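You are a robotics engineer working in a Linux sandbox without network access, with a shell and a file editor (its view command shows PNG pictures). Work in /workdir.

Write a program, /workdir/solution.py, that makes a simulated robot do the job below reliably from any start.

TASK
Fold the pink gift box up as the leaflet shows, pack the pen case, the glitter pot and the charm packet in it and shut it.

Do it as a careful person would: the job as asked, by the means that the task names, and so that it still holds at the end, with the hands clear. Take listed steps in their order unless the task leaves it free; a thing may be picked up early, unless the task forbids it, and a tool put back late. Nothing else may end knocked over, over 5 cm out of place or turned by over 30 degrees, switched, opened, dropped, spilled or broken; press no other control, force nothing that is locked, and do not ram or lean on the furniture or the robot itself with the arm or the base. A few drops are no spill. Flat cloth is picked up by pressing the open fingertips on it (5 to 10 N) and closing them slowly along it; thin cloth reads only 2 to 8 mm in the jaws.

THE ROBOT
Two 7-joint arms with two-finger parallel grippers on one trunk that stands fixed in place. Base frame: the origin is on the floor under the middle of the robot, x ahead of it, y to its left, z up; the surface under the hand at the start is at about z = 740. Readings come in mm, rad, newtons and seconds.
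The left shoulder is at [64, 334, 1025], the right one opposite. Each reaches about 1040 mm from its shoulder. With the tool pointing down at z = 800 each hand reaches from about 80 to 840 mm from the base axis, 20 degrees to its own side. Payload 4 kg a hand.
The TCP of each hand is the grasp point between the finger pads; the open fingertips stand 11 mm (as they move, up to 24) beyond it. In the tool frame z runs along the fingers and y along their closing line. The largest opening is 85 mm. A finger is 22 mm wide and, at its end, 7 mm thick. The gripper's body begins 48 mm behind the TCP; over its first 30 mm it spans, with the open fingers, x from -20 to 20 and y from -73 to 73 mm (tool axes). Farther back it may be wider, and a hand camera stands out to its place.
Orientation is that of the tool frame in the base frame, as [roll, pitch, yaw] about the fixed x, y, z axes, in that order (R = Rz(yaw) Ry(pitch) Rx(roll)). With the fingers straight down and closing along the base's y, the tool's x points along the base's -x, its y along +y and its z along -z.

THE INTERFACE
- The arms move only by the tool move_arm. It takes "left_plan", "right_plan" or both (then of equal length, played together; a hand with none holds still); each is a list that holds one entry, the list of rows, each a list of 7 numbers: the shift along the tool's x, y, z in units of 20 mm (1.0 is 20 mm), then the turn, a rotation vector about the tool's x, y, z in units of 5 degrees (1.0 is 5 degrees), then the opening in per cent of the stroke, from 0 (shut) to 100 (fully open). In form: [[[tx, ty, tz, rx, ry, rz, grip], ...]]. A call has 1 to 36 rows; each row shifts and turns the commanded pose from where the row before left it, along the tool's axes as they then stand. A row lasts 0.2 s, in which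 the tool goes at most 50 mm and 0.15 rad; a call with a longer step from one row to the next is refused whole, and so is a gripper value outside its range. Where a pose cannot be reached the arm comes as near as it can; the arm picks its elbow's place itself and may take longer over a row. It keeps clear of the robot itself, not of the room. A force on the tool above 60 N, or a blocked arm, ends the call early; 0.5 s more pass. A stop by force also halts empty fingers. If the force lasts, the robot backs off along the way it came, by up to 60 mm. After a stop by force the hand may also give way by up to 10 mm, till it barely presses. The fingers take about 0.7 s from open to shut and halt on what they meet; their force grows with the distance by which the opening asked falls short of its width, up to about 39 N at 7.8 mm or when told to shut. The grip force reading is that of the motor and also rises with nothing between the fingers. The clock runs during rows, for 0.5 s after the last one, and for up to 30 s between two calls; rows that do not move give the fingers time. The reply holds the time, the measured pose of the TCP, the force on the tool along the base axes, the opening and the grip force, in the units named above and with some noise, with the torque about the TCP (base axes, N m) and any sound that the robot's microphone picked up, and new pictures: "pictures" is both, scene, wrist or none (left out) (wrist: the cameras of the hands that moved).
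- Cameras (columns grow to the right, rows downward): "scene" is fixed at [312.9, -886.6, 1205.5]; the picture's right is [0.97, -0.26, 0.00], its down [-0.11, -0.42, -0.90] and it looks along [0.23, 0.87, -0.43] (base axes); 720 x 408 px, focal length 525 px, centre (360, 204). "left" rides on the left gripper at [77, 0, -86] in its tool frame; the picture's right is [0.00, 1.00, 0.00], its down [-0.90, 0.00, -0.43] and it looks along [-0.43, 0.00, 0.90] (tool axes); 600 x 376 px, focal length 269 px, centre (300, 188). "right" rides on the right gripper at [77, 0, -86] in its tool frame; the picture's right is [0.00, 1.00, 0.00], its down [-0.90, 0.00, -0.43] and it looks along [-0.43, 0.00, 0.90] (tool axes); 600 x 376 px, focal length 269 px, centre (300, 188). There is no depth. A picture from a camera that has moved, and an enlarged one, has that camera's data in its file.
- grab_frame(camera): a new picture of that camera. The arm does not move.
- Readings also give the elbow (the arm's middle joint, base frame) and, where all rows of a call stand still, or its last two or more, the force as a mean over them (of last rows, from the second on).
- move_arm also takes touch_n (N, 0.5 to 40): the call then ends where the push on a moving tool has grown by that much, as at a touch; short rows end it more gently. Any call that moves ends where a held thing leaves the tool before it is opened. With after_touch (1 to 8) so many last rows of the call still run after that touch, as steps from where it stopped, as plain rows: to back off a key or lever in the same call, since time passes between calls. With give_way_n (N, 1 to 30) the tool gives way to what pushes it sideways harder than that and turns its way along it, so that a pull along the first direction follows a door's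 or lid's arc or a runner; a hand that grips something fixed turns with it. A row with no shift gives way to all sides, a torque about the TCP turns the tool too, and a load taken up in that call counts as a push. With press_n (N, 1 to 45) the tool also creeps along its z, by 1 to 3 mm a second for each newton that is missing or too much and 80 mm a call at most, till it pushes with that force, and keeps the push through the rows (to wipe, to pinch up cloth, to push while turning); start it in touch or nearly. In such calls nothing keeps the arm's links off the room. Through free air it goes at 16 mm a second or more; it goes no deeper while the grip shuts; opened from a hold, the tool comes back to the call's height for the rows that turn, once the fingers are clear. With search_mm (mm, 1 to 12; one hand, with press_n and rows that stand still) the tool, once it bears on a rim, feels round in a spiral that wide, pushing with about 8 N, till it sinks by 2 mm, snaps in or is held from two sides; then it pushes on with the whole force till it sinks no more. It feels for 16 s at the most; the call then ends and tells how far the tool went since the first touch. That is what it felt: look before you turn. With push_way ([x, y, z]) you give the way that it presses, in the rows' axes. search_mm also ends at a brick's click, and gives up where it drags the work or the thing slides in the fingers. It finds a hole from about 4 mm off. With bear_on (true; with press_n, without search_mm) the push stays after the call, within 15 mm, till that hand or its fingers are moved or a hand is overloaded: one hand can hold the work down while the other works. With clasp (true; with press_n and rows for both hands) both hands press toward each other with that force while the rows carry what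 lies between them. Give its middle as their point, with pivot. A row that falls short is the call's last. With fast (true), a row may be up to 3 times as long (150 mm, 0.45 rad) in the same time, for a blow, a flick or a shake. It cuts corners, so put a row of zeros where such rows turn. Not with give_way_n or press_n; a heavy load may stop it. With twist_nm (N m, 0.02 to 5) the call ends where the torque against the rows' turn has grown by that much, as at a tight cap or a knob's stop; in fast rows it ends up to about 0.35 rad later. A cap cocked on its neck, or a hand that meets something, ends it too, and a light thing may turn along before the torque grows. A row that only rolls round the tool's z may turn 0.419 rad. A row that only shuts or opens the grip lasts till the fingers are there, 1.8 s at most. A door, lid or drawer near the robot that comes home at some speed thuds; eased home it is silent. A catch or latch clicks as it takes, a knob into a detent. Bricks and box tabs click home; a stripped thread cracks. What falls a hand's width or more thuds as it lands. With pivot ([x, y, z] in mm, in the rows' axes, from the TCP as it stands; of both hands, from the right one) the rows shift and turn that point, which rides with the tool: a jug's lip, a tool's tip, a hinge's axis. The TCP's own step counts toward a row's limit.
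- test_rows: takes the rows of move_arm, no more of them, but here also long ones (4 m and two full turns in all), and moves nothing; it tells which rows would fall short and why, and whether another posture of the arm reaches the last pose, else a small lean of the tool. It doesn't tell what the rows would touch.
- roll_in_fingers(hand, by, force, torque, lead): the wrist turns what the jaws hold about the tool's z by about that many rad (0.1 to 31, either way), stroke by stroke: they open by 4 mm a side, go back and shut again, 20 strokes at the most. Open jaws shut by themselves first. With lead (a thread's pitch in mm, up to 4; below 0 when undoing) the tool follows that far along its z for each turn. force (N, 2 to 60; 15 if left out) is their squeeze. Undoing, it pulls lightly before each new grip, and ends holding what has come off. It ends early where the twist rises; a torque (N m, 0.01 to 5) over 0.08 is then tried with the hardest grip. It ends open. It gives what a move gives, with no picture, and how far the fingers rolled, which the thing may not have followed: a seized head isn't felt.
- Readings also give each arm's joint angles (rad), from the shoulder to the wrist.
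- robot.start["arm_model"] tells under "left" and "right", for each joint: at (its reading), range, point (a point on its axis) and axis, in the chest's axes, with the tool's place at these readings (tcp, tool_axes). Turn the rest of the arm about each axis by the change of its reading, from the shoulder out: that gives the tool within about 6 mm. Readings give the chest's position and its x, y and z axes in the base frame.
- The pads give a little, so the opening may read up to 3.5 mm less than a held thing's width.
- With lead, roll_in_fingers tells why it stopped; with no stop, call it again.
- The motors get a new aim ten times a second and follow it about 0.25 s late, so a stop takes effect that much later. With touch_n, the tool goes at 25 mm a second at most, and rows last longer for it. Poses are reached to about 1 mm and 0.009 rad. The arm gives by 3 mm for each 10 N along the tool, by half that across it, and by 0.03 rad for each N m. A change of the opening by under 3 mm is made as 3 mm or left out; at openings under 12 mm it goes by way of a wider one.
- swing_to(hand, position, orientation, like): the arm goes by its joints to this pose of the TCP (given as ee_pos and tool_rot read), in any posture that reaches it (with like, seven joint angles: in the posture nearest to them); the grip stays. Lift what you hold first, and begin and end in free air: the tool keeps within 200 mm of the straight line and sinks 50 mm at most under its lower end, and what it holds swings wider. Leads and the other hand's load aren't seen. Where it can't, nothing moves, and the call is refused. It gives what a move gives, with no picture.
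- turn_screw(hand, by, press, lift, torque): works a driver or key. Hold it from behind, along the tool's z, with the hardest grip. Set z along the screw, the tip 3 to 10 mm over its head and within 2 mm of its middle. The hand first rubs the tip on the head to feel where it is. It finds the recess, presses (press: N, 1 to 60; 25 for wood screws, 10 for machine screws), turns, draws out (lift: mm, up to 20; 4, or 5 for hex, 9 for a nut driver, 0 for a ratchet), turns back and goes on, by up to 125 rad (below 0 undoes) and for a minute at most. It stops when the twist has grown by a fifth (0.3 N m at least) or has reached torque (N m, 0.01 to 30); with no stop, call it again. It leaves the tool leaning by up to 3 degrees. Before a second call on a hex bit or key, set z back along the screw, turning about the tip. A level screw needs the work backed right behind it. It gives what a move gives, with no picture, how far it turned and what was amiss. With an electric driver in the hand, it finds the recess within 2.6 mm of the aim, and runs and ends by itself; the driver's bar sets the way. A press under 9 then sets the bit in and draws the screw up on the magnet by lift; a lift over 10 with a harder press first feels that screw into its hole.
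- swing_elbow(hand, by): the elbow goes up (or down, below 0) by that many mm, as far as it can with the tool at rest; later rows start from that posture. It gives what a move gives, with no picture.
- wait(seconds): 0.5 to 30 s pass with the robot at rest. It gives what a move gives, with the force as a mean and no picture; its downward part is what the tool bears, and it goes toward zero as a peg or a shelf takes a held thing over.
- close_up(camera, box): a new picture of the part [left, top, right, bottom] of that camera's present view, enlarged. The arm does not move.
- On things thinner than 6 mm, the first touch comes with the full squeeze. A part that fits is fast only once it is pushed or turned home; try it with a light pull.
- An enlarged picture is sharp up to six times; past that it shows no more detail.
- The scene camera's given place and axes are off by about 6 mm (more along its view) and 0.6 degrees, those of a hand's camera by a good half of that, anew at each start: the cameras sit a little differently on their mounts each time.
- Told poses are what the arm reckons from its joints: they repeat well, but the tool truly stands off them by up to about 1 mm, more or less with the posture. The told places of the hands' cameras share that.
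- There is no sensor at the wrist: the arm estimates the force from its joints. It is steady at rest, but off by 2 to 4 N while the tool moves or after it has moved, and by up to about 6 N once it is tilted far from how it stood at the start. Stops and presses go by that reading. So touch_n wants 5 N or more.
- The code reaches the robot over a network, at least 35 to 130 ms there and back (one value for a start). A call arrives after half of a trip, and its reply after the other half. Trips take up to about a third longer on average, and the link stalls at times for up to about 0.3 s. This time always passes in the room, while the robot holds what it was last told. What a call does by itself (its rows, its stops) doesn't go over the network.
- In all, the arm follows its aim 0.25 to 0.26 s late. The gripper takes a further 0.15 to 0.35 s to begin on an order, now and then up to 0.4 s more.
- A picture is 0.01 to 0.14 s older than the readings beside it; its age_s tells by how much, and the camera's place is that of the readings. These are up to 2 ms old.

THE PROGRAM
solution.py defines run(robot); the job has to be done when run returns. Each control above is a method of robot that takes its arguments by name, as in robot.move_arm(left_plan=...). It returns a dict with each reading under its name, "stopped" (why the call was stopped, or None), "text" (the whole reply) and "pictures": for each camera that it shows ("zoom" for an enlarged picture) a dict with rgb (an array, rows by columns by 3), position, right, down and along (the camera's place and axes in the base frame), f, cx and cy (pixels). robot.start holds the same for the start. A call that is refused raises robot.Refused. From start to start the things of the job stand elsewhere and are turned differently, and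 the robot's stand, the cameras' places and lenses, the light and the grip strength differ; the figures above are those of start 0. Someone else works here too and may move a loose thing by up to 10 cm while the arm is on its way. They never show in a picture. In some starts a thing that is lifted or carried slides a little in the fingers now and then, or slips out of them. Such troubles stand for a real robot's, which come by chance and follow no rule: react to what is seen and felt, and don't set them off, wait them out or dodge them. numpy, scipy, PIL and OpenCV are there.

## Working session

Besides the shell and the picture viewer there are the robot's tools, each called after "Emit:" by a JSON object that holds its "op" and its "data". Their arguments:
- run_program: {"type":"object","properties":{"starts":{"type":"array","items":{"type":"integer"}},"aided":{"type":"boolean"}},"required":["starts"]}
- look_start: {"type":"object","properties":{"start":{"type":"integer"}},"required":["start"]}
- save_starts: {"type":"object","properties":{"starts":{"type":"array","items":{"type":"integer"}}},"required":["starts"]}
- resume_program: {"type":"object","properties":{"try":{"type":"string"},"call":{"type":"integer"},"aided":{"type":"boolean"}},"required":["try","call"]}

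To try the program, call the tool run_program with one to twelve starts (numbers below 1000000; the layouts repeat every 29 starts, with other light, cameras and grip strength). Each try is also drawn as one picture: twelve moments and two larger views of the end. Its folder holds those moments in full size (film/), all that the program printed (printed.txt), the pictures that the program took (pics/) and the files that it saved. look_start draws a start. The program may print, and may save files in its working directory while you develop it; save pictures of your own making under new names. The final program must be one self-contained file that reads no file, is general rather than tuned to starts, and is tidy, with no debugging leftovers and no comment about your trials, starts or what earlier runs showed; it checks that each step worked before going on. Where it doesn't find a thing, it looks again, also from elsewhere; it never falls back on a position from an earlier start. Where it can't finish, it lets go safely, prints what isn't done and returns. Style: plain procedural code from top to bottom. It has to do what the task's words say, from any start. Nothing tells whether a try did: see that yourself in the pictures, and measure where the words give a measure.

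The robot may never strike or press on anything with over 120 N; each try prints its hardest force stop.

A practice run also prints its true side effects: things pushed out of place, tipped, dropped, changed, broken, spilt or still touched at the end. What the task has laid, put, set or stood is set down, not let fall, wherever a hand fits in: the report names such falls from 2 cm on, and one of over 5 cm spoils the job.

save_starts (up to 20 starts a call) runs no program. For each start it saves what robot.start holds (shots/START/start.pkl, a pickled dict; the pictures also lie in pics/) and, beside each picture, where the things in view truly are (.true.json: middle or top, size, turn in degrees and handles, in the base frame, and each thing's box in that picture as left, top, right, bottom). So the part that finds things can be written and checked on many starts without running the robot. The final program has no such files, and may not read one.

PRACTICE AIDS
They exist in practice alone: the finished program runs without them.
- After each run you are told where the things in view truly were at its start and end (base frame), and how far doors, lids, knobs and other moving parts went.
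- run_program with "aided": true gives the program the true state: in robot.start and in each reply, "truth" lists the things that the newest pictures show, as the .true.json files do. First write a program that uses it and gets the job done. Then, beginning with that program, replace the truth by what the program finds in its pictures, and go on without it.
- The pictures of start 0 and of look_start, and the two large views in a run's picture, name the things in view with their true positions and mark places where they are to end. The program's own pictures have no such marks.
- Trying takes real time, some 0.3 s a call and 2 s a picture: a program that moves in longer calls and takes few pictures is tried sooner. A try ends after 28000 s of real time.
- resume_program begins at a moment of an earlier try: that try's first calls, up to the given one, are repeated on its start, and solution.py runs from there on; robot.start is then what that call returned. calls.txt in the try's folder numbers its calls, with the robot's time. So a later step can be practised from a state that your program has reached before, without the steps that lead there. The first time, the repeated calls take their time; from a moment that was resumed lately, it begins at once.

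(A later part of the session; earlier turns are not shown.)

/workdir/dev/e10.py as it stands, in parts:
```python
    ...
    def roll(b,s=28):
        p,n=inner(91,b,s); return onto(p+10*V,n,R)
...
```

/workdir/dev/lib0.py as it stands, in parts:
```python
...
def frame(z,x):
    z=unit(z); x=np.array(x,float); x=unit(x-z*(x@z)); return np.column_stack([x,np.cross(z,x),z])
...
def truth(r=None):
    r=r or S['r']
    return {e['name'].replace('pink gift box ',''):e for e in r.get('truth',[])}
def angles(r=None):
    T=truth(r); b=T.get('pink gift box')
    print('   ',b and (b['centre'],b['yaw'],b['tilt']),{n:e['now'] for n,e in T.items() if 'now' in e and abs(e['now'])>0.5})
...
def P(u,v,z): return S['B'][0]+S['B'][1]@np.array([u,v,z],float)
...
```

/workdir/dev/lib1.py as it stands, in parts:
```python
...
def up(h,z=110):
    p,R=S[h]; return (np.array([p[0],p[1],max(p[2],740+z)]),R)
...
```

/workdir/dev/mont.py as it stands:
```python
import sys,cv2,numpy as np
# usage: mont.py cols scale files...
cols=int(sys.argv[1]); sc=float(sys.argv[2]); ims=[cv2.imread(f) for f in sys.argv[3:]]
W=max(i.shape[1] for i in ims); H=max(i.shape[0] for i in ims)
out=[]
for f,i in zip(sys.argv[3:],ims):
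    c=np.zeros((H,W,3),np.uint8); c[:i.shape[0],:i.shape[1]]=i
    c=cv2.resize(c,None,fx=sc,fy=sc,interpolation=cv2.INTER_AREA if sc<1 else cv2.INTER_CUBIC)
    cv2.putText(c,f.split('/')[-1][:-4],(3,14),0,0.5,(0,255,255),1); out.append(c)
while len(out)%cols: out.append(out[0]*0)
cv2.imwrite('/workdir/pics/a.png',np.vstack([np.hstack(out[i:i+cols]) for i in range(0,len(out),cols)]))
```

View /workdir/pics/a.png

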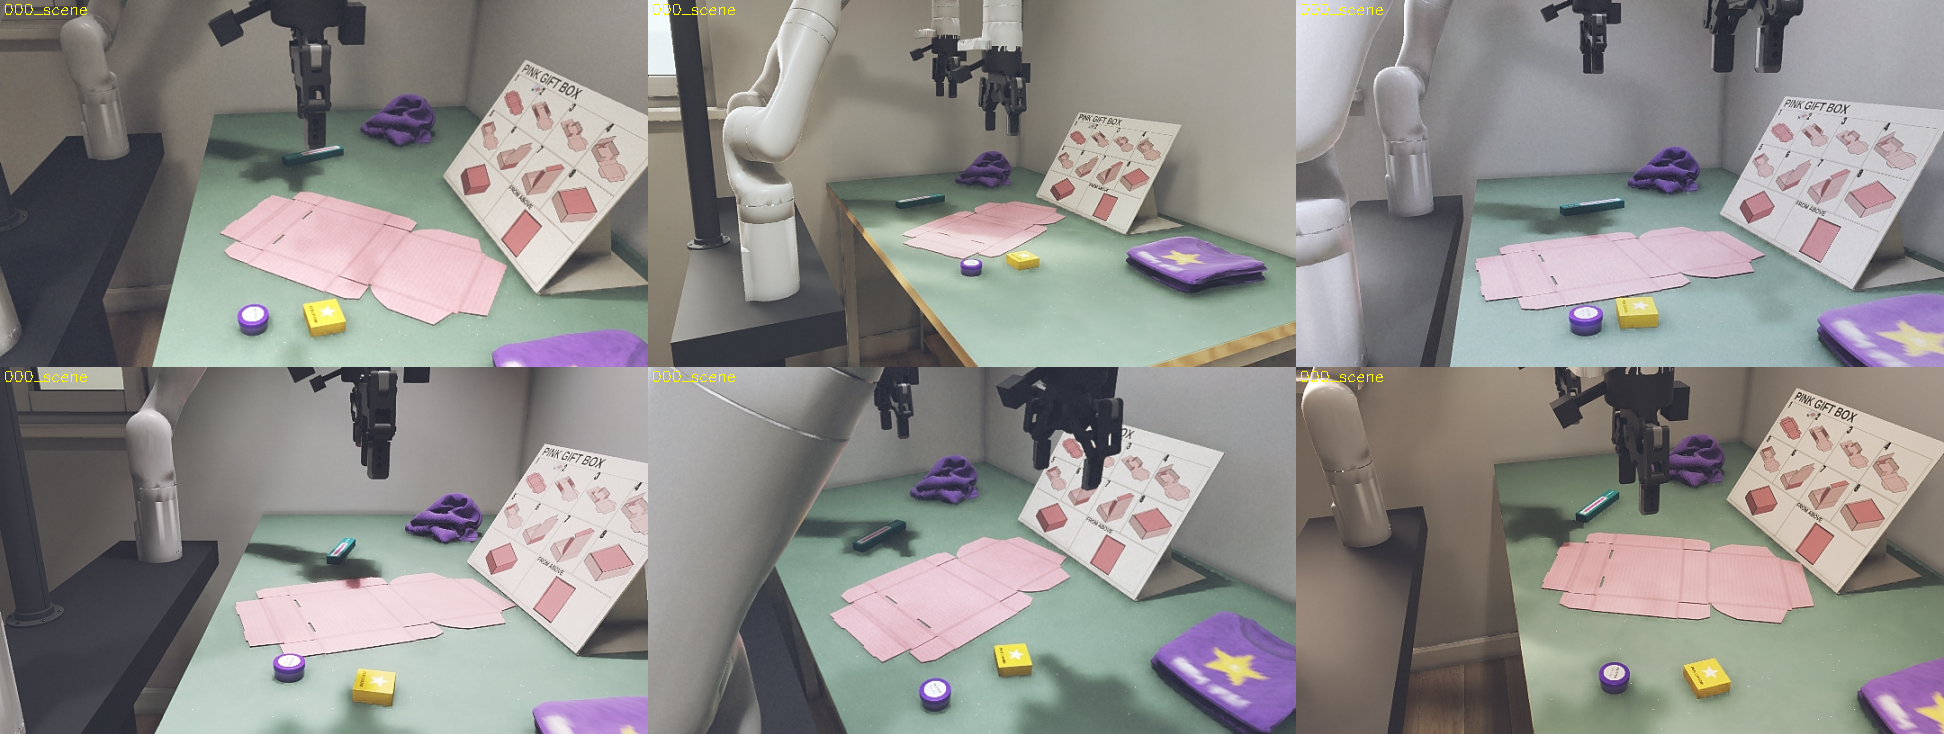

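```bash
cd /workdir && ls runs/*/pics/*left.png | awk -F/ '{print $2}' | uniq -c | tr '\n' ' '; ls runs/017_start12/pics runs/024_start12/pics runs/017_start12; python3 - <<'E'
import json,pickle,numpy as np
for s in range(15):
    T={}
    for c in('scene','left','right'):
        for e in json.load(open(f'shots/{s}/pics/000_{c}.true.json'))['things']: T[e['name']]=e
    b=T['pink gift box']
    print(s,b['centre'][:2],b['yaw']+90,[(T[n]['centre'][:2],T[n]['yaw']) for n in('pen case','glitter pot','charm packet') if n in T])
print([n for n in T])
st=pickle.load(open('shots/1/start.pkl','rb')); print(st['arm_model']['left']['range']); print(st['text'])
E
```

```text
      1 002_start0       2 003_start0       1 004_start12       1 005_start12       4 006_start12       4 007_start12       2 008_start12       5 009_start12       5 009_start13       5 009_start14       5 009_start41       5 009_start42       5 009_start70       4 010_start12       2 011_start12       2 012_start12       1 015_start12       2 016_start12       3 017_start12       2 018_start12       2 022_start12       2 023_start12       2 024_start12       1 025_start12       1 026_start12       1 027_start12       1 028_start12       1 029_start12       1 030_start12       1 031_start12 runs/017_start12:
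calls.txt
film
film.png
pics
printed.txt
solution.py

runs/017_start12/pics:
000_left.json
000_left.png
000_right.json
000_right.png
000_scene.json
000_scene.png
004_left.json
004_left.png
004_right.json
004_right.png
004_scene.json
004_scene.png
059_left.json
059_left.png
059_right.json
059_right.png
059_scene.json
059_scene.png
060_zoom.json
060_zoom.png

runs/024_start12/pics:
112_left.json
112_left.png
112_right.json
112_right.png
112_scene.json
112_scene.png
182_left.json
182_left.png
182_right.json
182_right.png
182_scene.json
182_scene.png
183_zoom.json
183_zoom.png
0 [453.0, -145.0] -14.0 [([521.0, 144.0], -24.0), ([384.0, -390.0], -68.0), ([494.0, -411.0], -113.0)]
1 [554.0, -119.0] -36.0 [([566.0, 242.0], 111.0), ([425.0, -336.0], -88.0), ([525.0, -341.0], -82.0)]
2 [547.0, -166.0] 30.0 [([506.0, 144.0], -78.0), ([423.0, -399.0], -92.0), ([538.0, -403.0], -88.0)]
3 [399.0, -90.0] 6.0 [([470.0, 241.0], 104.0), ([359.0, -302.0], -95.0), ([428.0, -294.0], -98.0)]
4 [472.0, 29.0] 17.0 [([482.0, 355.0], -17.0), ([391.0, -180.0], -102.0), ([504.0, -225.0], -102.0)]
5 [438.0, 44.0] 12.0 [([439.0, 346.0], -63.0), ([320.0, -188.0], -91.0), ([454.0, -182.0], -114.0)]
6 [594.0, 44.0] -24.0 [([573.0, 338.0], -44.0), ([467.0, -228.0], -118.0), ([594.0, -262.0], -88.0)]
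7 [502.0, -21.0] -31.0 [([375.0, 339.0], 111.0), ([402.0, -236.0], -114.0), ([480.0, -255.0], -58.0)]
8 [469.0, -149.0] -19.0 [([497.0, 142.0], 52.0), ([380.0, -391.0], -57.0), ([473.0, -405.0], -92.0)]
9 [450.0, 100.0] 36.0 [([421.0, 348.0], -72.0), ([417.0, -193.0], -94.0), ([542.0, -189.0], -79.0)]
10 [450.0, 78.0] -15.0 [([478.0, 390.0], -48.0), ([395.0, -187.0], -80.0), ([491.0, -214.0], -99.0)]
11 [394.0, -50.0] -11.0 [([343.0, 191.0], -143.0), ([369.0, -388.0], -101.0), ([449.0, -416.0], -107.0)]
12 [439.0, -52.0] -4.0 [([464.0, 223.0], -73.0), ([401.0, -352.0], -89.0), ([472.0, -328.0], -71.0)]
13 [433.0, 1.0] -13.0 [([350.0, 359.0], 175.0), ([336.0, -205.0], -76.0), ([428.0, -223.0], -77.0)]
14 [401.0, 5.0] -10.0 [([432.0, 288.0], -160.0), ([368.0, -254.0], -70.0), ([469.0, -225.0], -103.0)]
['pink gift box', 'pen case', 'pink gift box inside', 'glitter pot', 'charm packet', 'pink gift box right back ear', 'pink gift box right lid wing', 'pink gift box right side', 'pink gift box left side', 'pink gift box left back ear', 'pink gift box back wall', 'pink gift box lid', 'pink gift box left front ear', 'pink gift box right front ear', 'pink gift box front wall', 'pink gift box lid flap']
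[[-3.05433, 3.05433], [-2.19911, 2.19911], [-3.05433, 3.05433], [0.03491, 2.53073], [-3.05433, 3.05433], [-2.04204, 2.04204], [-3.05433, 3.05433]]
t: 0.0
left_ee_pos: [529.7, 121.3, 1017.3]
left_tool_rot: [-3.142, 0.0, 3.141]
left_contact_force: [0.0, 0.0, 0.0]
left_torque: [0.0, 0.0, 0.0]
left_gripper_width: 85.2
left_grip_force: 0.1
left_joint angles: [0.133, 0.565, -0.508, 1.251, 0.267, 1.389, 2.52]
left_elbow: [282.1, 307.0, 1382.1]
right_ee_pos: [504.3, -384.2, 1059.4]
right_tool_rot: [-3.141, 0.002, 3.141]
right_contact_force: [0.0, 0.0, 0.0]
right_torque: [0.0, 0.0, 0.0]
right_gripper_width: 85.2
right_grip_force: 0.1
right_joint angles: [0.597, 0.497, 1.176, 1.436, -0.457, 1.506, -2.58]
right_elbow: [235.1, -222.1, 1391.9]
chest position: [-0.0, -0.1, 1024.9]
chest axes: [[1.0, 0.0004, 0.0], [-0.0004, 1.0, 0.0], [0.0, 0.0, 1.0]]
```

```bash
cd /workdir && cat > dev/col.py <<'E'
import json,pickle,numpy as np,cv2
def load(s):
    st=pickle.load(open(f'/workdir/shots/{s}/start.pkl','rb')); T={}
    for c in('scene','left','right'):
        for e in json.load(open(f'/workdir/shots/{s}/pics/000_{c}.true.json'))['things']: T[e['name']]=e
    return st,T
def proj(c,X):
    d=np.array(X,float)-c['position']; z=d@c['along']
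    return np.stack([c['cx']+c['f']*(d@c['right'])/z,c['cy']+c['f']*(d@c['down'])/z],-1)-.5
if __name__=='__main__':
  for s in range(15):
    st,T=load(s); b=T['pink gift box']; a=np.radians(b['yaw']+90); R=np.array([[np.cos(a),-np.sin(a),0],[np.sin(a),np.cos(a),0],[0,0,1]])
    for cam in('left','right'):
        c=st['pictures'][cam]; im=cv2.GaussianBlur(c['rgb'].astype('f4'),(0,0),0.8)
        def samp(uv):
            p=np.round(proj(c,np.array([[u,v,2] for u,v in uv])@R.T+[*b['centre'][:2],740])).astype(int)
            p=p[(p[:,0]>=0)&(p[:,0]<600)&(p[:,1]>=0)&(p[:,1]<250)]
            return im[p[:,1],p[:,0]]
        A=samp([(u,v) for u in range(-120,250,10) for v in range(-80,81,10)])
        B=samp([(u,v) for u in range(-120,250,10) for v in (-160,-150,150,160)])
        f=lambda A:(A[:,0]-A[:,1])/(A[:,0]+A[:,1]+10)
        g=lambda A:(A[:,2]-A[:,1])/(A[:,2]+A[:,1]+10)
        if len(A)>20 and len(B)>10:
            q=lambda x:np.round(np.percentile(x,[5,50,95])*100).astype(int)
            print(s,cam[0],'pink',np.median(A,0).astype(int),q(f(A)),q(g(A)),'green',np.median(B,0).astype(int),q(f(B)),q(g(B)))
E
python3 dev/col.py
```

```text
0 l pink [179 144 155] [ 4 10 12] [1 3 4] green [101 127 115] [-11 -10  -4] [-5 -4 -4]
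0 r pink [176 135 143] [ 6 13 14] [0 3 3] green [100 124 111] [-10  -9  -3] [-6 -5 -5]
1 l pink [227 184 190] [ 8 10 12] [1 2 2] green [142 161 144] [-8 -6 -3] [-7 -5  4]
1 r pink [229 185 190] [ 8 10 12] [1 1 1] green [161 180 162] [-8 -6 -5] [-8 -5 -4]
2 l pink [221 183 190] [ 2  9 11] [1 2 2] green [154 177 160] [-8 -6 -3] [-7 -4 -2]
2 r pink [203 153 156] [ 5 14 16] [0 1 1] green [141 159 140] [-7 -4 -1] [-8 -6 -5]
3 l pink [223 203 215] [4 4 6] [2 3 3] green [161 183 180] [-8 -6 -5] [-2 -1  0]
3 r pink [213 186 194] [6 6 8] [1 2 3] green [154 168 163] [-6 -5 -4] [-2 -1 -1]
4 l pink [207 191 201] [3 4 5] [2 2 3] green [154 177 172] [-8 -7 -6] [-3 -1  2]
4 r pink [244 218 222] [5 5 7] [1 1 1] green [184 203 191] [-7 -5 -3] [-5 -3 -2]
5 l pink [201 172 168] [6 7 9] [-1 -1 -1] green [136 159 137] [-8 -7 -6] [-8 -7 -6]
5 r pink [190 164 174] [6 7 9] [3 3 3] green [127 148 139] [-8 -7 -6] [-4 -3 -2]
6 l pink [199 162 163] [ 8 10 12] [0 0 0] green [146 154 138] [-5 -4 -2] [-8 -6 -5]
6 r pink [232 186 186] [ 9 11 13] [0 0 0] green [166 177 157] [-6 -4 -2] [-9 -6 -6]
7 l pink [201 160 176] [ 7 11 12] [3 4 5] green [127 149 146] [-9 -8 -6] [-2 -1 -1]
7 r pink [215 166 181] [ 9 12 14] [3 4 5] green [141 163 157] [-9 -7 -5] [-3 -2 -1]
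8 l pink [199 180 188] [4 5 6] [1 2 2] green [138 156 143] [-7 -6 -5] [-6 -4 -3]
8 r pink [223 187 186] [ 7  9 12] [-1  0  0] green [170 177 156] [-3 -2 -2] [-8 -6 -6]
9 l pink [248 201 204] [ 8 10 11] [0 1 1] green [168 181 165] [-5 -3 -1] [-6 -4 -3]
9 r pink [221 172 183] [ 9 12 13] [2 3 3] green [147 162 152] [-6 -4 -3] [-4 -3 -2]
10 l pink [246 222 231] [4 5 7] [2 2 2] green [176 199 190] [-8 -6 -5] [-3 -2 -1]
10 r pink [222 189 200] [ 6  8 10] [2 3 3] green [151 170 161] [-9 -6 -5] [-4 -3 -1]
11 l pink [204 183 189] [ 4  5 19] [1 2 2] green [151 172 160] [-8 -6 -5] [-6 -3 -1]
11 r pink [233 205 210] [5 6 7] [1 1 1] green [185 205 188] [-6 -5 -5] [-5 -4 -4]
12 l pink [214 170 174] [10 11 13] [1 1 2] green [123 144 124] [-8 -7 -5] [-8 -6  0]
12 r pink [212 166 173] [11 12 14] [1 2 2] green [122 142 125] [-8 -8 -6] [-7 -6 -6]
13 l pink [161 130 135] [ 3 10 15] [1 2 3] green [ 99 118 104] [-10  -8  -5] [-6 -6 -4]
13 r pink [191 148 148] [ 5 12 16] [-1  0  1] green [103 121 101] [-9 -8 -6] [-9 -7 -7]
14 l pink [205 155 160] [ 4 14 17] [-1  2  3] green [182 192 163] [-7 -3 -2] [-9 -6 -4]
14 r pink [179 130 135] [ 6 15 19] [-1  2  3] green [138 151 131] [-7 -4 -2] [-9 -6 -3]
```

```bash
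cd /workdir && python3 dev/mont.py 3 0.9 runs/017_start12/pics/{004,059}_left.png runs/024_start12/pics/{112,182}_left.png runs/009_start13/pics/$(ls runs/009_start13/pics | grep left.png | sed -n 2p) runs/009_start14/pics/$(ls runs/009_start14/pics | grep left.png | sed -n 2p)
```

```text
(no output)
```

View /workdir/pics/a.png

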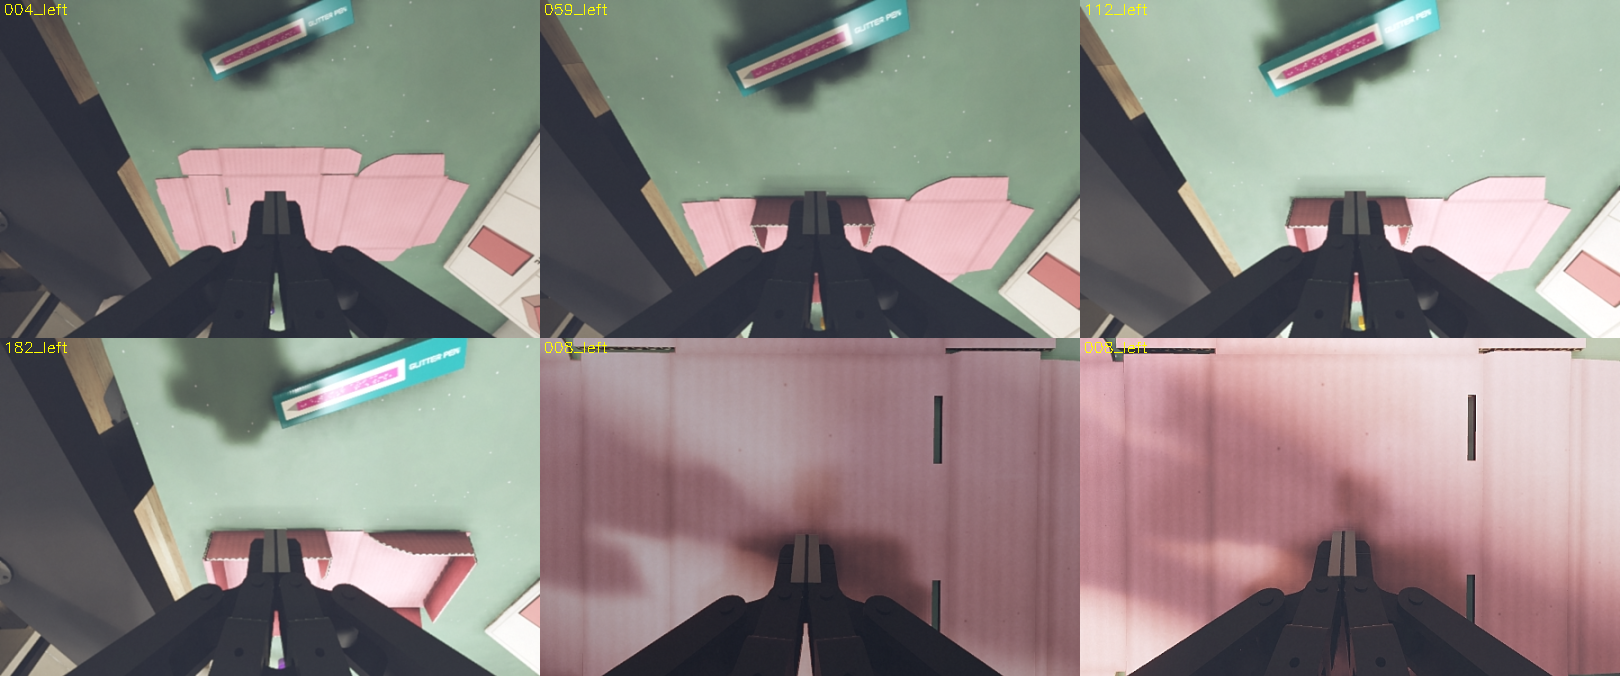

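```bash
cd /workdir && cat > dev/t.py <<'E'
import sys; sys.path.insert(0,'dev')
from col import *
rows=[]
for s in range(15):
    st,T=load(s); row=[]
    for n,cam,w in(('pen case','left',90),('glitter pot','right',40),('charm packet','right',40)):
        c=st['pictures'][cam]; p=proj(c,T[n]['centre'])
        im=cv2.getRectSubPix(c['rgb'],(2*w,100),tuple(map(float,p)))
        if not(0<p[0]<600 and 0<p[1]<376): im*=0
        row.append(im)
    rows.append(np.hstack(row))
im=np.vstack([np.hstack(rows[i:i+3]) for i in range(0,15,3)])
cv2.imwrite('pics/a.png',cv2.resize(im[...,::-1],None,fx=1.6,fy=1.6,interpolation=cv2.INTER_CUBIC))
E
python3 dev/t.py
```

```text
(no output)
```

View /workdir/pics/a.png

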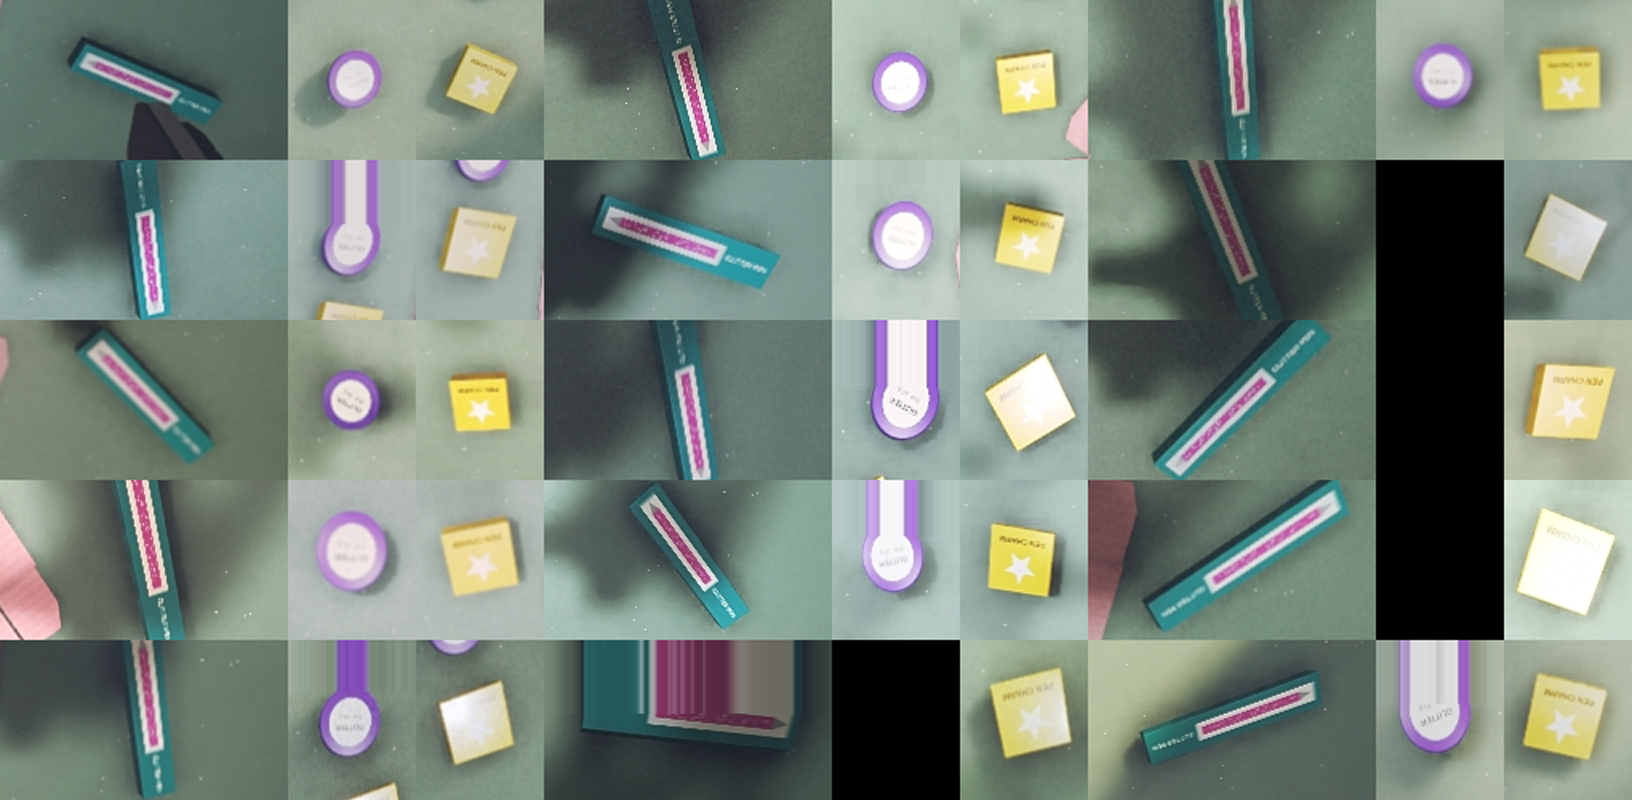

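```bash
cd /workdir && mkdir -p src && cat > src/p1.py <<'E'
"""Fold the pink gift box, pack the pen case, the glitter pot and the charm packet, and shut it.

Lengths are in mm and angles in degrees. The box frame lies on the table under the middle of the
box's base, with u toward the lid, v to the left and z up. A hand is named by its side, +1 or -1.
A pose is the TCP's position, the tool's axes and the opening of the fingers.
"""
import cv2
import numpy as np
from scipy.optimize import least_squares
from scipy.spatial.transform import Rotation

LEFT, RIGHT = 1, -1
BOTH = (LEFT, RIGHT)
NAME = {LEFT: "left", RIGHT: "right"}
U, V, Z = np.eye(3)
TABLE = 740.0
CARD = 2.8
STROKE = 85.0

robot = None
reading = {}                                    # the robot's latest reply
aim = {}                                        # each hand's commanded pose
mount = {hand: np.zeros(6) for hand in BOTH}    # how far each hand camera sits off its told place
box = {"x": 480.0, "y": 0.0, "yaw": 0.0}        # the box's place and the angle of each crease
items = {}                                      # the place of each thing to be packed


class Trouble(Exception):
    """A step did not work."""


# ---------------------------------------------------------------- geometry

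def sin(angle):
    return np.sin(np.radians(angle))


def cos(angle):
    return np.cos(np.radians(angle))


def unit(vector):
    return vector / np.linalg.norm(vector)


def turn(axis, angle):
    return Rotation.from_rotvec(np.radians(angle) * axis).as_matrix()


def heading(angle):
    return cos(angle) * U + sin(angle) * V


def place(thing, points):
    """Points given in a thing's own frame, in the base frame."""
    origin = [thing["x"], thing["y"], TABLE + thing.get("z", 0.0)]
    return np.asarray(points, float) @ turn(Z, thing["yaw"]).T + origin


def local(thing, points):
    """Points given in the base frame, in a thing's own frame."""
    return (np.asarray(points, float) - place(thing, [0, 0, 0])) @ turn(Z, thing["yaw"])


def strip(start, end, half_width):
    return [(start, -half_width), (end, -half_width), (end, half_width), (start, half_width)]


def prism(outline, height):
    return np.array([(u, v, z) for z in (0.0, height) for u, v in outline])


def cut_panels():
    """Each panel of the blank: its parent, a point of its crease, the way it extends, its outline."""
    panels = {
        "base": (None, (0, 0), U, strip(-76.7, 76.5, 91.6)),
        "front wall": ("base", (-76.7, 0), -U, strip(-76.7, -124.6, 93.0)),
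        "wall top": ("front wall", (-124.6, 0), -U, strip(-124.6, -131.5, 89.0)),
        "inner wall": ("wall top", (-131.5, 0), -U, strip(-131.5, -177.0, 86.0)),
        "back wall": ("base", (76.5, 0), U, strip(76.5, 124.6, 91.5)),
        "lid": ("back wall", (124.6, 0), U, strip(124.6, 267.5, 87.5)),
        "lid flap": ("lid", (267.5, 0), U, [(267.5, -82), (307, -70.5), (307, 70.5), (267.5, 82)]),
    }
    side = [(-73.2, 91.6), (73.2, 91.6), (73.2, 139.6), (-73.2, 139.6)]
    front_ear = [(-73.2, 94), (-132.5, 94), (-132.5, 127), (-113, 137.5), (-73.2, 137.5)]
    back_ear = [(73.2, 95.5), (127.5, 95.5), (127.5, 127.5), (107.5, 137.5), (73.2, 137.5)]
    wing = [(130, 86.7), (137, 102), (147, 111), (175, 127), (245, 127), (260, 86.7)]
    for s, name in NAME.items():
        mirror = np.array([1, s])
        panels[f"{name} side"] = ("base", (0, s * 91.6), s * V, side * mirror)
        panels[f"{name} front ear"] = (f"{name} side", (-73.2, 0), -U, front_ear * mirror)
        panels[f"{name} back ear"] = (f"{name} side", (73.2, 0), U, back_ear * mirror)
        panels[f"{name} lid wing"] = ("lid", (0, s * 86.7), s * V, wing * mirror)
    return panels


PANELS = cut_panels()

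# Each thing to be packed: its colour, and its corners with the width to be gripped along v.
ITEMS = {
    "pen case": ("teal", prism(strip(-77.5, 77.5, 15), 19)),
    "glitter pot": ("purple", prism([(22 * cos(a), 22 * sin(a)) for a in range(0, 360, 30)], 21)),
    "charm packet": ("yellow", prism(strip(-25, 25, 25), 19)),
}


def box_solids(state):
    """The corners of each panel in the box frame, with the creases at the state's angles."""
    frames, solids = {None: (np.eye(3), np.zeros(3))}, []
    for name, (parent, crease_point, way, outline) in PANELS.items():
        axes, shift = frames[parent]
        pivot = np.array([*crease_point, CARD / 2])
        bend = turn(np.cross(way, Z), state.get(name, 0.0))
        frames[name] = (axes @ bend, shift + axes @ (pivot - bend @ pivot))
        solids.append(prism(outline, CARD) @ frames[name][0].T + frames[name][1])
    return solids


E
cat > src/p2.py <<'E'
# ---------------------------------------------------------------- seeing

def make_view(picture, hand=None):
    """A picture's camera data, and which of its pixels have which of the job's colours."""
    red, green, blue = cv2.split(cv2.GaussianBlur(picture["rgb"].astype(np.float32), (0, 0), 0.7))
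    r = (red - green) / (red + green + 20)
    b = (blue - green) / (blue + green + 20)
    lit = (np.maximum(red, green) > 60) | (np.abs(r) > 0.05)
    return {
        "hand": hand,
        "position": np.array(picture["position"]),
        "axes": np.array([picture["right"], picture["down"], picture["along"]]),
        "f": picture["f"],
        "centre": np.array([picture["cx"], picture["cy"]]) - 0.5,
        "table": lit & (r > -0.15) & (r < -0.005) & (b > -0.17) & (b < 0.03),
        "pink": lit & (r > 0.015) & (b > -0.03 - 0.3 * r) & (b < 0.6 * r + 0.02),
        "teal": (r < -0.15) & (b > -0.12),
        "purple": lit & (r > 0.02) & (b > 0.05) & (b > 0.9 * r),
        "yellow": lit & (r > -0.005) & (b < -0.04 - 0.6 * r),
    }


def evidence(view, colour):
    """A map that is positive where a thing of that colour may be, and negative on the ground."""
    if colour == "pink":
        return view["pink"].astype(np.float32) - view["table"]
    ground = view["table"] | view["pink"]
    rival = np.any([view[other] for other, _ in ITEMS.values() if other != colour], axis=0)
    return np.select([view[colour], ground, rival], [1.0, -1.0, 0.0], 0.4).astype(np.float32)


def project(view, points, mounts=mount):
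    error = mounts.get(view["hand"], np.zeros(6))
    axes = Rotation.from_rotvec(error[3:], degrees=True).as_matrix() @ view["axes"]
    seen = (points - view["position"]) @ axes.T - error[:3]
    return view["centre"] + view["f"] * seen[..., :2] / np.maximum(seen[..., 2:], 20.0)


def sample(image, pixels):
    """The image's values at rows of pixel positions; zero outside it."""
    return cv2.remap(image.astype(np.float32), np.float32(pixels), None, cv2.INTER_LINEAR)


def silhouette(view, solids):
    mask = np.zeros(view["pink"].shape, np.uint8)
    for solid in solids:
        hull = cv2.convexHull(np.int32(np.round(16 * project(view, solid))))
        cv2.fillConvexPoly(mask, hull, 1, shift=4)
    return mask


def outline_points(view, solids):
    """Points along the solids' joint outline, as blends of their corners, and the outward normals."""
    corners = project(view, np.vstack(solids))
    blends, normals, first = [], [], 0
    for solid in solids:
        own = corners[first:first + len(solid)]
        hull = first + cv2.convexHull(np.float32(own), returnPoints=False).ravel()
        for i, j in zip(hull, np.roll(hull, -1)):
            edge = corners[j] - corners[i]
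            count = min(int(np.linalg.norm(edge) / 3 + 0.5), 100)
            for share in (np.arange(count) + 0.5) / max(count, 1):
                blend = np.zeros(len(corners))
                blend[[i, j]] = 1 - share, share
                blends.append(blend)
                normals.append(unit(np.array([edge[1], -edge[0]])))
        first += len(solid)
    blends, normals = np.reshape(blends, (-1, len(corners))), np.reshape(normals, (-1, 2))
    if len(blends):
        free = sample(1 - silhouette(view, solids), [blends @ corners + 2.5 * normals])[0] > 0.9
        blends, normals = blends[free], normals[free]
    return blends, normals


def match_edges(view, solids, colour, reach):
    """Seek the picture's edge within `reach` pixels of each outline point.

    Gives the points that found one, their normals, the edges' places along those normals, and
    how many points the picture bears out and contradicts where they lie now."""
    blends, normals = outline_points(view, solids)
    if not len(blends):
        return blends, normals, np.zeros(0), 0, 0
    pixels = blends @ project(view, np.vstack(solids))
    offsets = np.arange(-reach - 3, reach + 3.1, 0.5)
    profile = sample(evidence(view, colour), pixels[:, None] + offsets[:, None] * normals[:, None])
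    sums = np.cumsum(profile, axis=1)
    inside = (sums[:, 5:-7] + profile[:, :-12] - sums[:, :-12]) / 6
    outside = (sums[:, 12:] - sums[:, 6:-6]) / 6
    offsets = offsets[6:-6]
    strength = np.where((inside > 0.2) & (outside < -0.5), inside - outside - 0.02 * np.abs(offsets), -9)
    found = strength.max(axis=1) > -9
    targets = (pixels * normals).sum(axis=1) + offsets[strength.argmax(axis=1)]
    middle = profile.shape[1] // 2
    within, beyond = profile[:, middle - 5], profile[:, middle + 5]
    agreed, denied = np.sum((within > 0.2) & (beyond < -0.5)), np.sum((within < -0.5) | (beyond > 0.6))
    return blends[found], normals[found], targets[found], agreed, denied


def fit(state, spreads, shape, colour, views, calibrate=False):
    """Adjust the state's entries named in `spreads` till the shape's outline lies on the pictures'.

    With `calibrate`, the hand cameras' mounts are adjusted as well. Gives the new state, the
    mounts, and each view's counts of outline points borne out and contradicted."""
    def unpack(x):
        trial = {**state, **{key: state.get(key, 0.0) + spreads[key] * x[i] for i, key in enumerate(spreads)}}
        errors = x[len(spreads):].reshape(-1, 6) * [2.5, 2.5, 2.5, 0.3, 0.3, 0.3]
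        mounts = dict(zip(BOTH, errors)) if calibrate else mount
        return trial, mounts, [place(trial, solid) for solid in shape(trial)]

    def misfit(x):
        _, mounts, solids = unpack(x)
        corners = np.vstack(solids)
        gaps = [((blends @ project(view, corners, mounts)) * normals).sum(axis=1) - targets
                for view, (blends, normals, targets, _, _) in zip(views, matches)]
        return np.concatenate([0.6 * np.arcsinh(np.concatenate(gaps) / 0.7), x])

    x = np.zeros(len(spreads) + 12 * calibrate)
    for reach in (14, 8, 4, 3):
        matches = [match_edges(view, unpack(x)[2], colour, reach) for view in views]
        x = least_squares(misfit, x, max_nfev=8).x
    return *unpack(x)[:2], np.array([match[3:] for match in matches])


def scan(state, points, weights, colour, views, reach, pitch, turns):
    """The place, on a grid around the state's, at which the points gather the most evidence."""
    steps = np.arange(-reach, reach + 1, pitch)
    shifts = np.array([(dx, dy, 0.0) for dx in steps for dy in steps])
    maps = [evidence(view, colour) for view in views]
    best, best_score = state, -np.inf
    for yaw in state["yaw"] + np.array(turns, float):
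        trials = place({**state, "yaw": yaw}, points) + shifts[:, None]
        scores = sum(sample(image, project(view, trials)) @ weights for view, image in zip(views, maps))
        if scores.max() > best_score:
            dx, dy, _ = shifts[scores.argmax()]
            best, best_score = {**state, "x": state["x"] + dx, "y": state["y"] + dy, "yaw": yaw}, scores.max()
    return best


def scan_box(views, reach, turns):
    solids = box_solids(box)
    points = np.vstack([mix * solid[:len(solid) // 2] + (1 - mix) * solid.mean(axis=0)
                        for solid in solids for mix in (0.4, 0.85)])
    box.update(scan(box, points, np.ones(len(points)), "pink", views, reach, 10, turns))


def scan_crease(views, name, angles):
    """Set the crease to that one of the angles at which the box covers the pictures' pink best."""
    maps = [evidence(view, "pink") for view in views]
    scores = []
    for angle in angles:
        solids = [place(box, solid) for solid in box_solids({**box, name: angle})]
        cover = sum(np.sum(silhouette(view, solids) * image) for view, image in zip(views, maps))
        scores.append(cover - 0.5 * abs(angle - box.get(name, 0.0)))
    box[name] = float(angles[np.argmax(scores)])


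def fit_box(views, calibrate=False):
    """Refine the box's place and its bent creases; tells whether the pictures bear the result out."""
    spreads = {"x": 20.0, "y": 20.0, "yaw": 10.0, **{name: 3.0 for name in PANELS if box.get(name)}}
    state, mounts, counts = fit(box, spreads, box_solids, "pink", views, calibrate)
    agreed, denied = counts.T
    if agreed.sum() < 50 or np.any(denied > 0.25 * agreed + 10):
        return False
    box.update(state)
    mount.update(mounts)
    return True


def spot_item(name, near, reach, views):
    """The item's place within `reach` of a given one, or None if the pictures don't show it."""
    colour, corners = ITEMS[name]
    half = corners.max(axis=0) * [1, 1, 0]
    around = np.array([heading(a) for a in range(0, 360, 12)])
    edge = around / (1 if len(corners) > 8 else np.abs(around).max(axis=1, keepdims=True))
    top = corners[-1, 2] * Z
    points = np.vstack([edge * (half - 3) + top, edge * (half - 3) + top / 3, edge * (half + 9) + top / 2])
    weights = np.repeat([1.0, 1.0, -1.2], len(edge))
    turns = [0] if len(corners) > 8 else range(-90, 90, 8) if half[0] > half[1] else range(-45, 45, 15)
    state = scan(near, points, weights, colour, views, reach, 6, turns)
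    state, _, counts = fit(state, {"x": 20.0, "y": 20.0, "yaw": 15.0}, lambda _: [corners], colour, views)
    agreed, denied = counts.sum(axis=0)
    coloured = sum(np.sum(silhouette(view, [place(state, corners)]) & view[colour]) for view in views)
    return state if agreed >= 15 and denied < 0.3 * agreed and coloured > 60 else None


def table_edge(views):
    """The x of the table's front edge before the box."""
    ahead = box["x"] - np.arange(100.0, 400.0, 2.0)
    lanes = np.array([[(x, box["y"] + dy, TABLE) for x in ahead] for dy in range(-200, 201, 20)])
    green = np.max([sample(view["table"], project(view, lanes)) for view in views], axis=0) > 0.5
    green = cv2.erode(green.astype(np.uint8), np.ones((1, 5)))
    ends = [ahead[np.flatnonzero(lane)[-1]] - 4 for lane in green if lane.any()]
    if len(ends) < 5:
        raise Trouble("the table's edge is not to be seen")
    return np.median(ends)


E
cat > dev/off.py <<'E'
import sys,json,pickle,time,glob,numpy as np,cv2
np.set_printoptions(precision=1,suppress=True,linewidth=200)
exec(open('/workdir/src/p1.py').read()+open('/workdir/src/p2.py').read())
exec(open('/workdir/dev/truth.py').read())
def load(s):
    st=pickle.load(open(f'/workdir/shots/{s}/start.pkl','rb')); T={}
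    for c in('scene','left','right'):
        for e in json.load(open(f'/workdir/shots/{s}/pics/000_{c}.true.json'))['things']: T[e['name'].replace('pink gift box ','')]=e
    return st,T
def paint(view):
    im=np.zeros(view['pink'].shape+(3,),np.uint8)
    for k,c in(('table',(60,140,60)),('pink',(180,150,255)),('teal',(255,255,0)),('purple',(255,0,120)),('yellow',(0,255,255))): im[view[k]]=c
    return im
def draw(im,view,solids,col=(255,255,255)):
    b,n=outline_points(view,solids)
    for p in b@project(view,np.vstack(solids)):
        if 0<=p[0]<im.shape[1]-1 and 0<=p[1]<im.shape[0]-1: im[int(round(p[1])),int(round(p[0]))]=col
    return im
def sheet(ims,cols,sc=1):
    H=max(i.shape[0] for i in ims); W=max(i.shape[1] for i in ims)
    ims=[np.pad(i,((0,H-i.shape[0]+2),(0,W-i.shape[1]+2),(0,0))) for i in ims]
    while len(ims)%cols: ims.append(ims[0]*0)
    cv2.imwrite('/workdir/pics/a.png',cv2.resize(np.vstack([np.hstack(ims[i:i+cols]) for i in range(0,len(ims),cols)]),None,fx=sc,fy=sc,interpolation=cv2.INTER_AREA if sc<1 else cv2.INTER_CUBIC))
E
cat > dev/truth.py <<'E'
def true_box(T):
    ref={'left side':(0,91.6),'right side':(0,-91.6),'front wall':(-76.7,0),'back wall':(76.5,0)}
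    A=[ref[k] for k in ref if k in T]; B=[T[k]['pivot'][:2] for k in ref if k in T]
    if 'pink gift box' not in T: return None
    b=T['pink gift box']; A.append((0,0)); B.append(b['centre'][:2])
    if 'lid' in T and 'back wall' in T: A.append((76.5+48.1*np.cos(np.radians(T['back wall']['now'])),0)); B.append(T['lid']['pivot'][:2])
    if 'lid flap' in T and abs(T.get('lid',{}).get('now',9))<3 and abs(T.get('back wall',{}).get('now',9))<3: A.append((267.5,0)); B.append(T['lid flap']['pivot'][:2])
    A=np.array(A,float); B=np.array(B,float); a=A-A.mean(0); c=B-B.mean(0)
    yaw=np.arctan2(np.sum(a[:,0]*c[:,1]-a[:,1]*c[:,0]),np.sum(a*c)) if len(A)>2 else np.radians(b['yaw']+90)
    R=np.array([[np.cos(yaw),-np.sin(yaw)],[np.sin(yaw),np.cos(yaw)]]); o=B.mean(0)-R@A.mean(0)
    return {'x':o[0],'y':o[1],'yaw':np.degrees(yaw),**{k:T[k]['now'] for k in PANELS if k in T}}
E
cat > dev/t.py <<'E'
exec(open('/workdir/dev/off.py').read())
ims=[]
for s in range(15):
    st,T=load(s); tb=true_box(T); P=st['pictures']
    vs=[make_view(P['left'],1),make_view(P['right'],-1),make_view(P['scene'])]
    box.clear(); box.update(x=480.,y=0.,yaw=0.); t=time.time()
    scan_box(vs,260,range(-180,180,6)); t1=time.time()-t
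    e=np.array([box[k]-tb[k] for k in('x','y','yaw')]); t=time.time()
    ok=fit_box(vs[:2]); e2=np.array([box[k]-tb[k] for k in('x','y','yaw')])
    print(s,e,ok,e2,round(t1,1),round(time.time()-t,1))
    if s in(2,3,6,11,13,14): ims+=[draw(paint(v),v,[place(box,x) for x in box_solids(box)]) for v in vs[:2]]
sheet(ims,4,0.75)
E
python3 dev/t.py
```

```text
0 [ 7.  -5.   2.5] True [-0.2 -0.4  0.4] 4.8 0.2
1 [ 5.6 -1.  -0.2] False [ 5.6 -1.  -0.2] 3.9 0.3
2 [ 3.1 16.4 -0. ] False [ 3.1 16.4 -0. ] 3.4 0.2
3 [ 120.8   19.9 -174.2] False [ 120.8   19.9 -174.2] 3.7 0.3
4 [-1.7 11.   1.3] False [-1.7 11.   1.3] 3.5 0.2
5 [ 121.8   25.9 -180.1] False [ 121.8   25.9 -180.1] 4.1 0.3
6 [-3.6  6.  -0.4] True [-4.8  4.4  0.2] 4.2 0.3
7 [8.  1.1 0.8] True [3.5 2.7 0.1] 4.1 0.3
8 [ 1.  -1.4  1.3] False [ 1.  -1.4  1.3] 4.0 0.2
9 [ 9.5 10.4  0.4] False [ 9.5 10.4  0.4] 3.6 0.2
10 [119.9 -18.4 182.6] False [119.9 -18.4 182.6] 3.4 0.2
11 [ 6.   0.2 -1.2] False [ 6.   0.2 -1.2] 3.5 0.2
12 [ 121.    22.3 -175.8] False [ 121.    22.3 -175.8] 3.4 0.2
13 [107.1 -30.9 181.4] False [107.1 -30.9 181.4] 3.5 0.2
14 [119.4 -25.1 178.3] False [119.4 -25.1 178.3] 3.5 0.2
```

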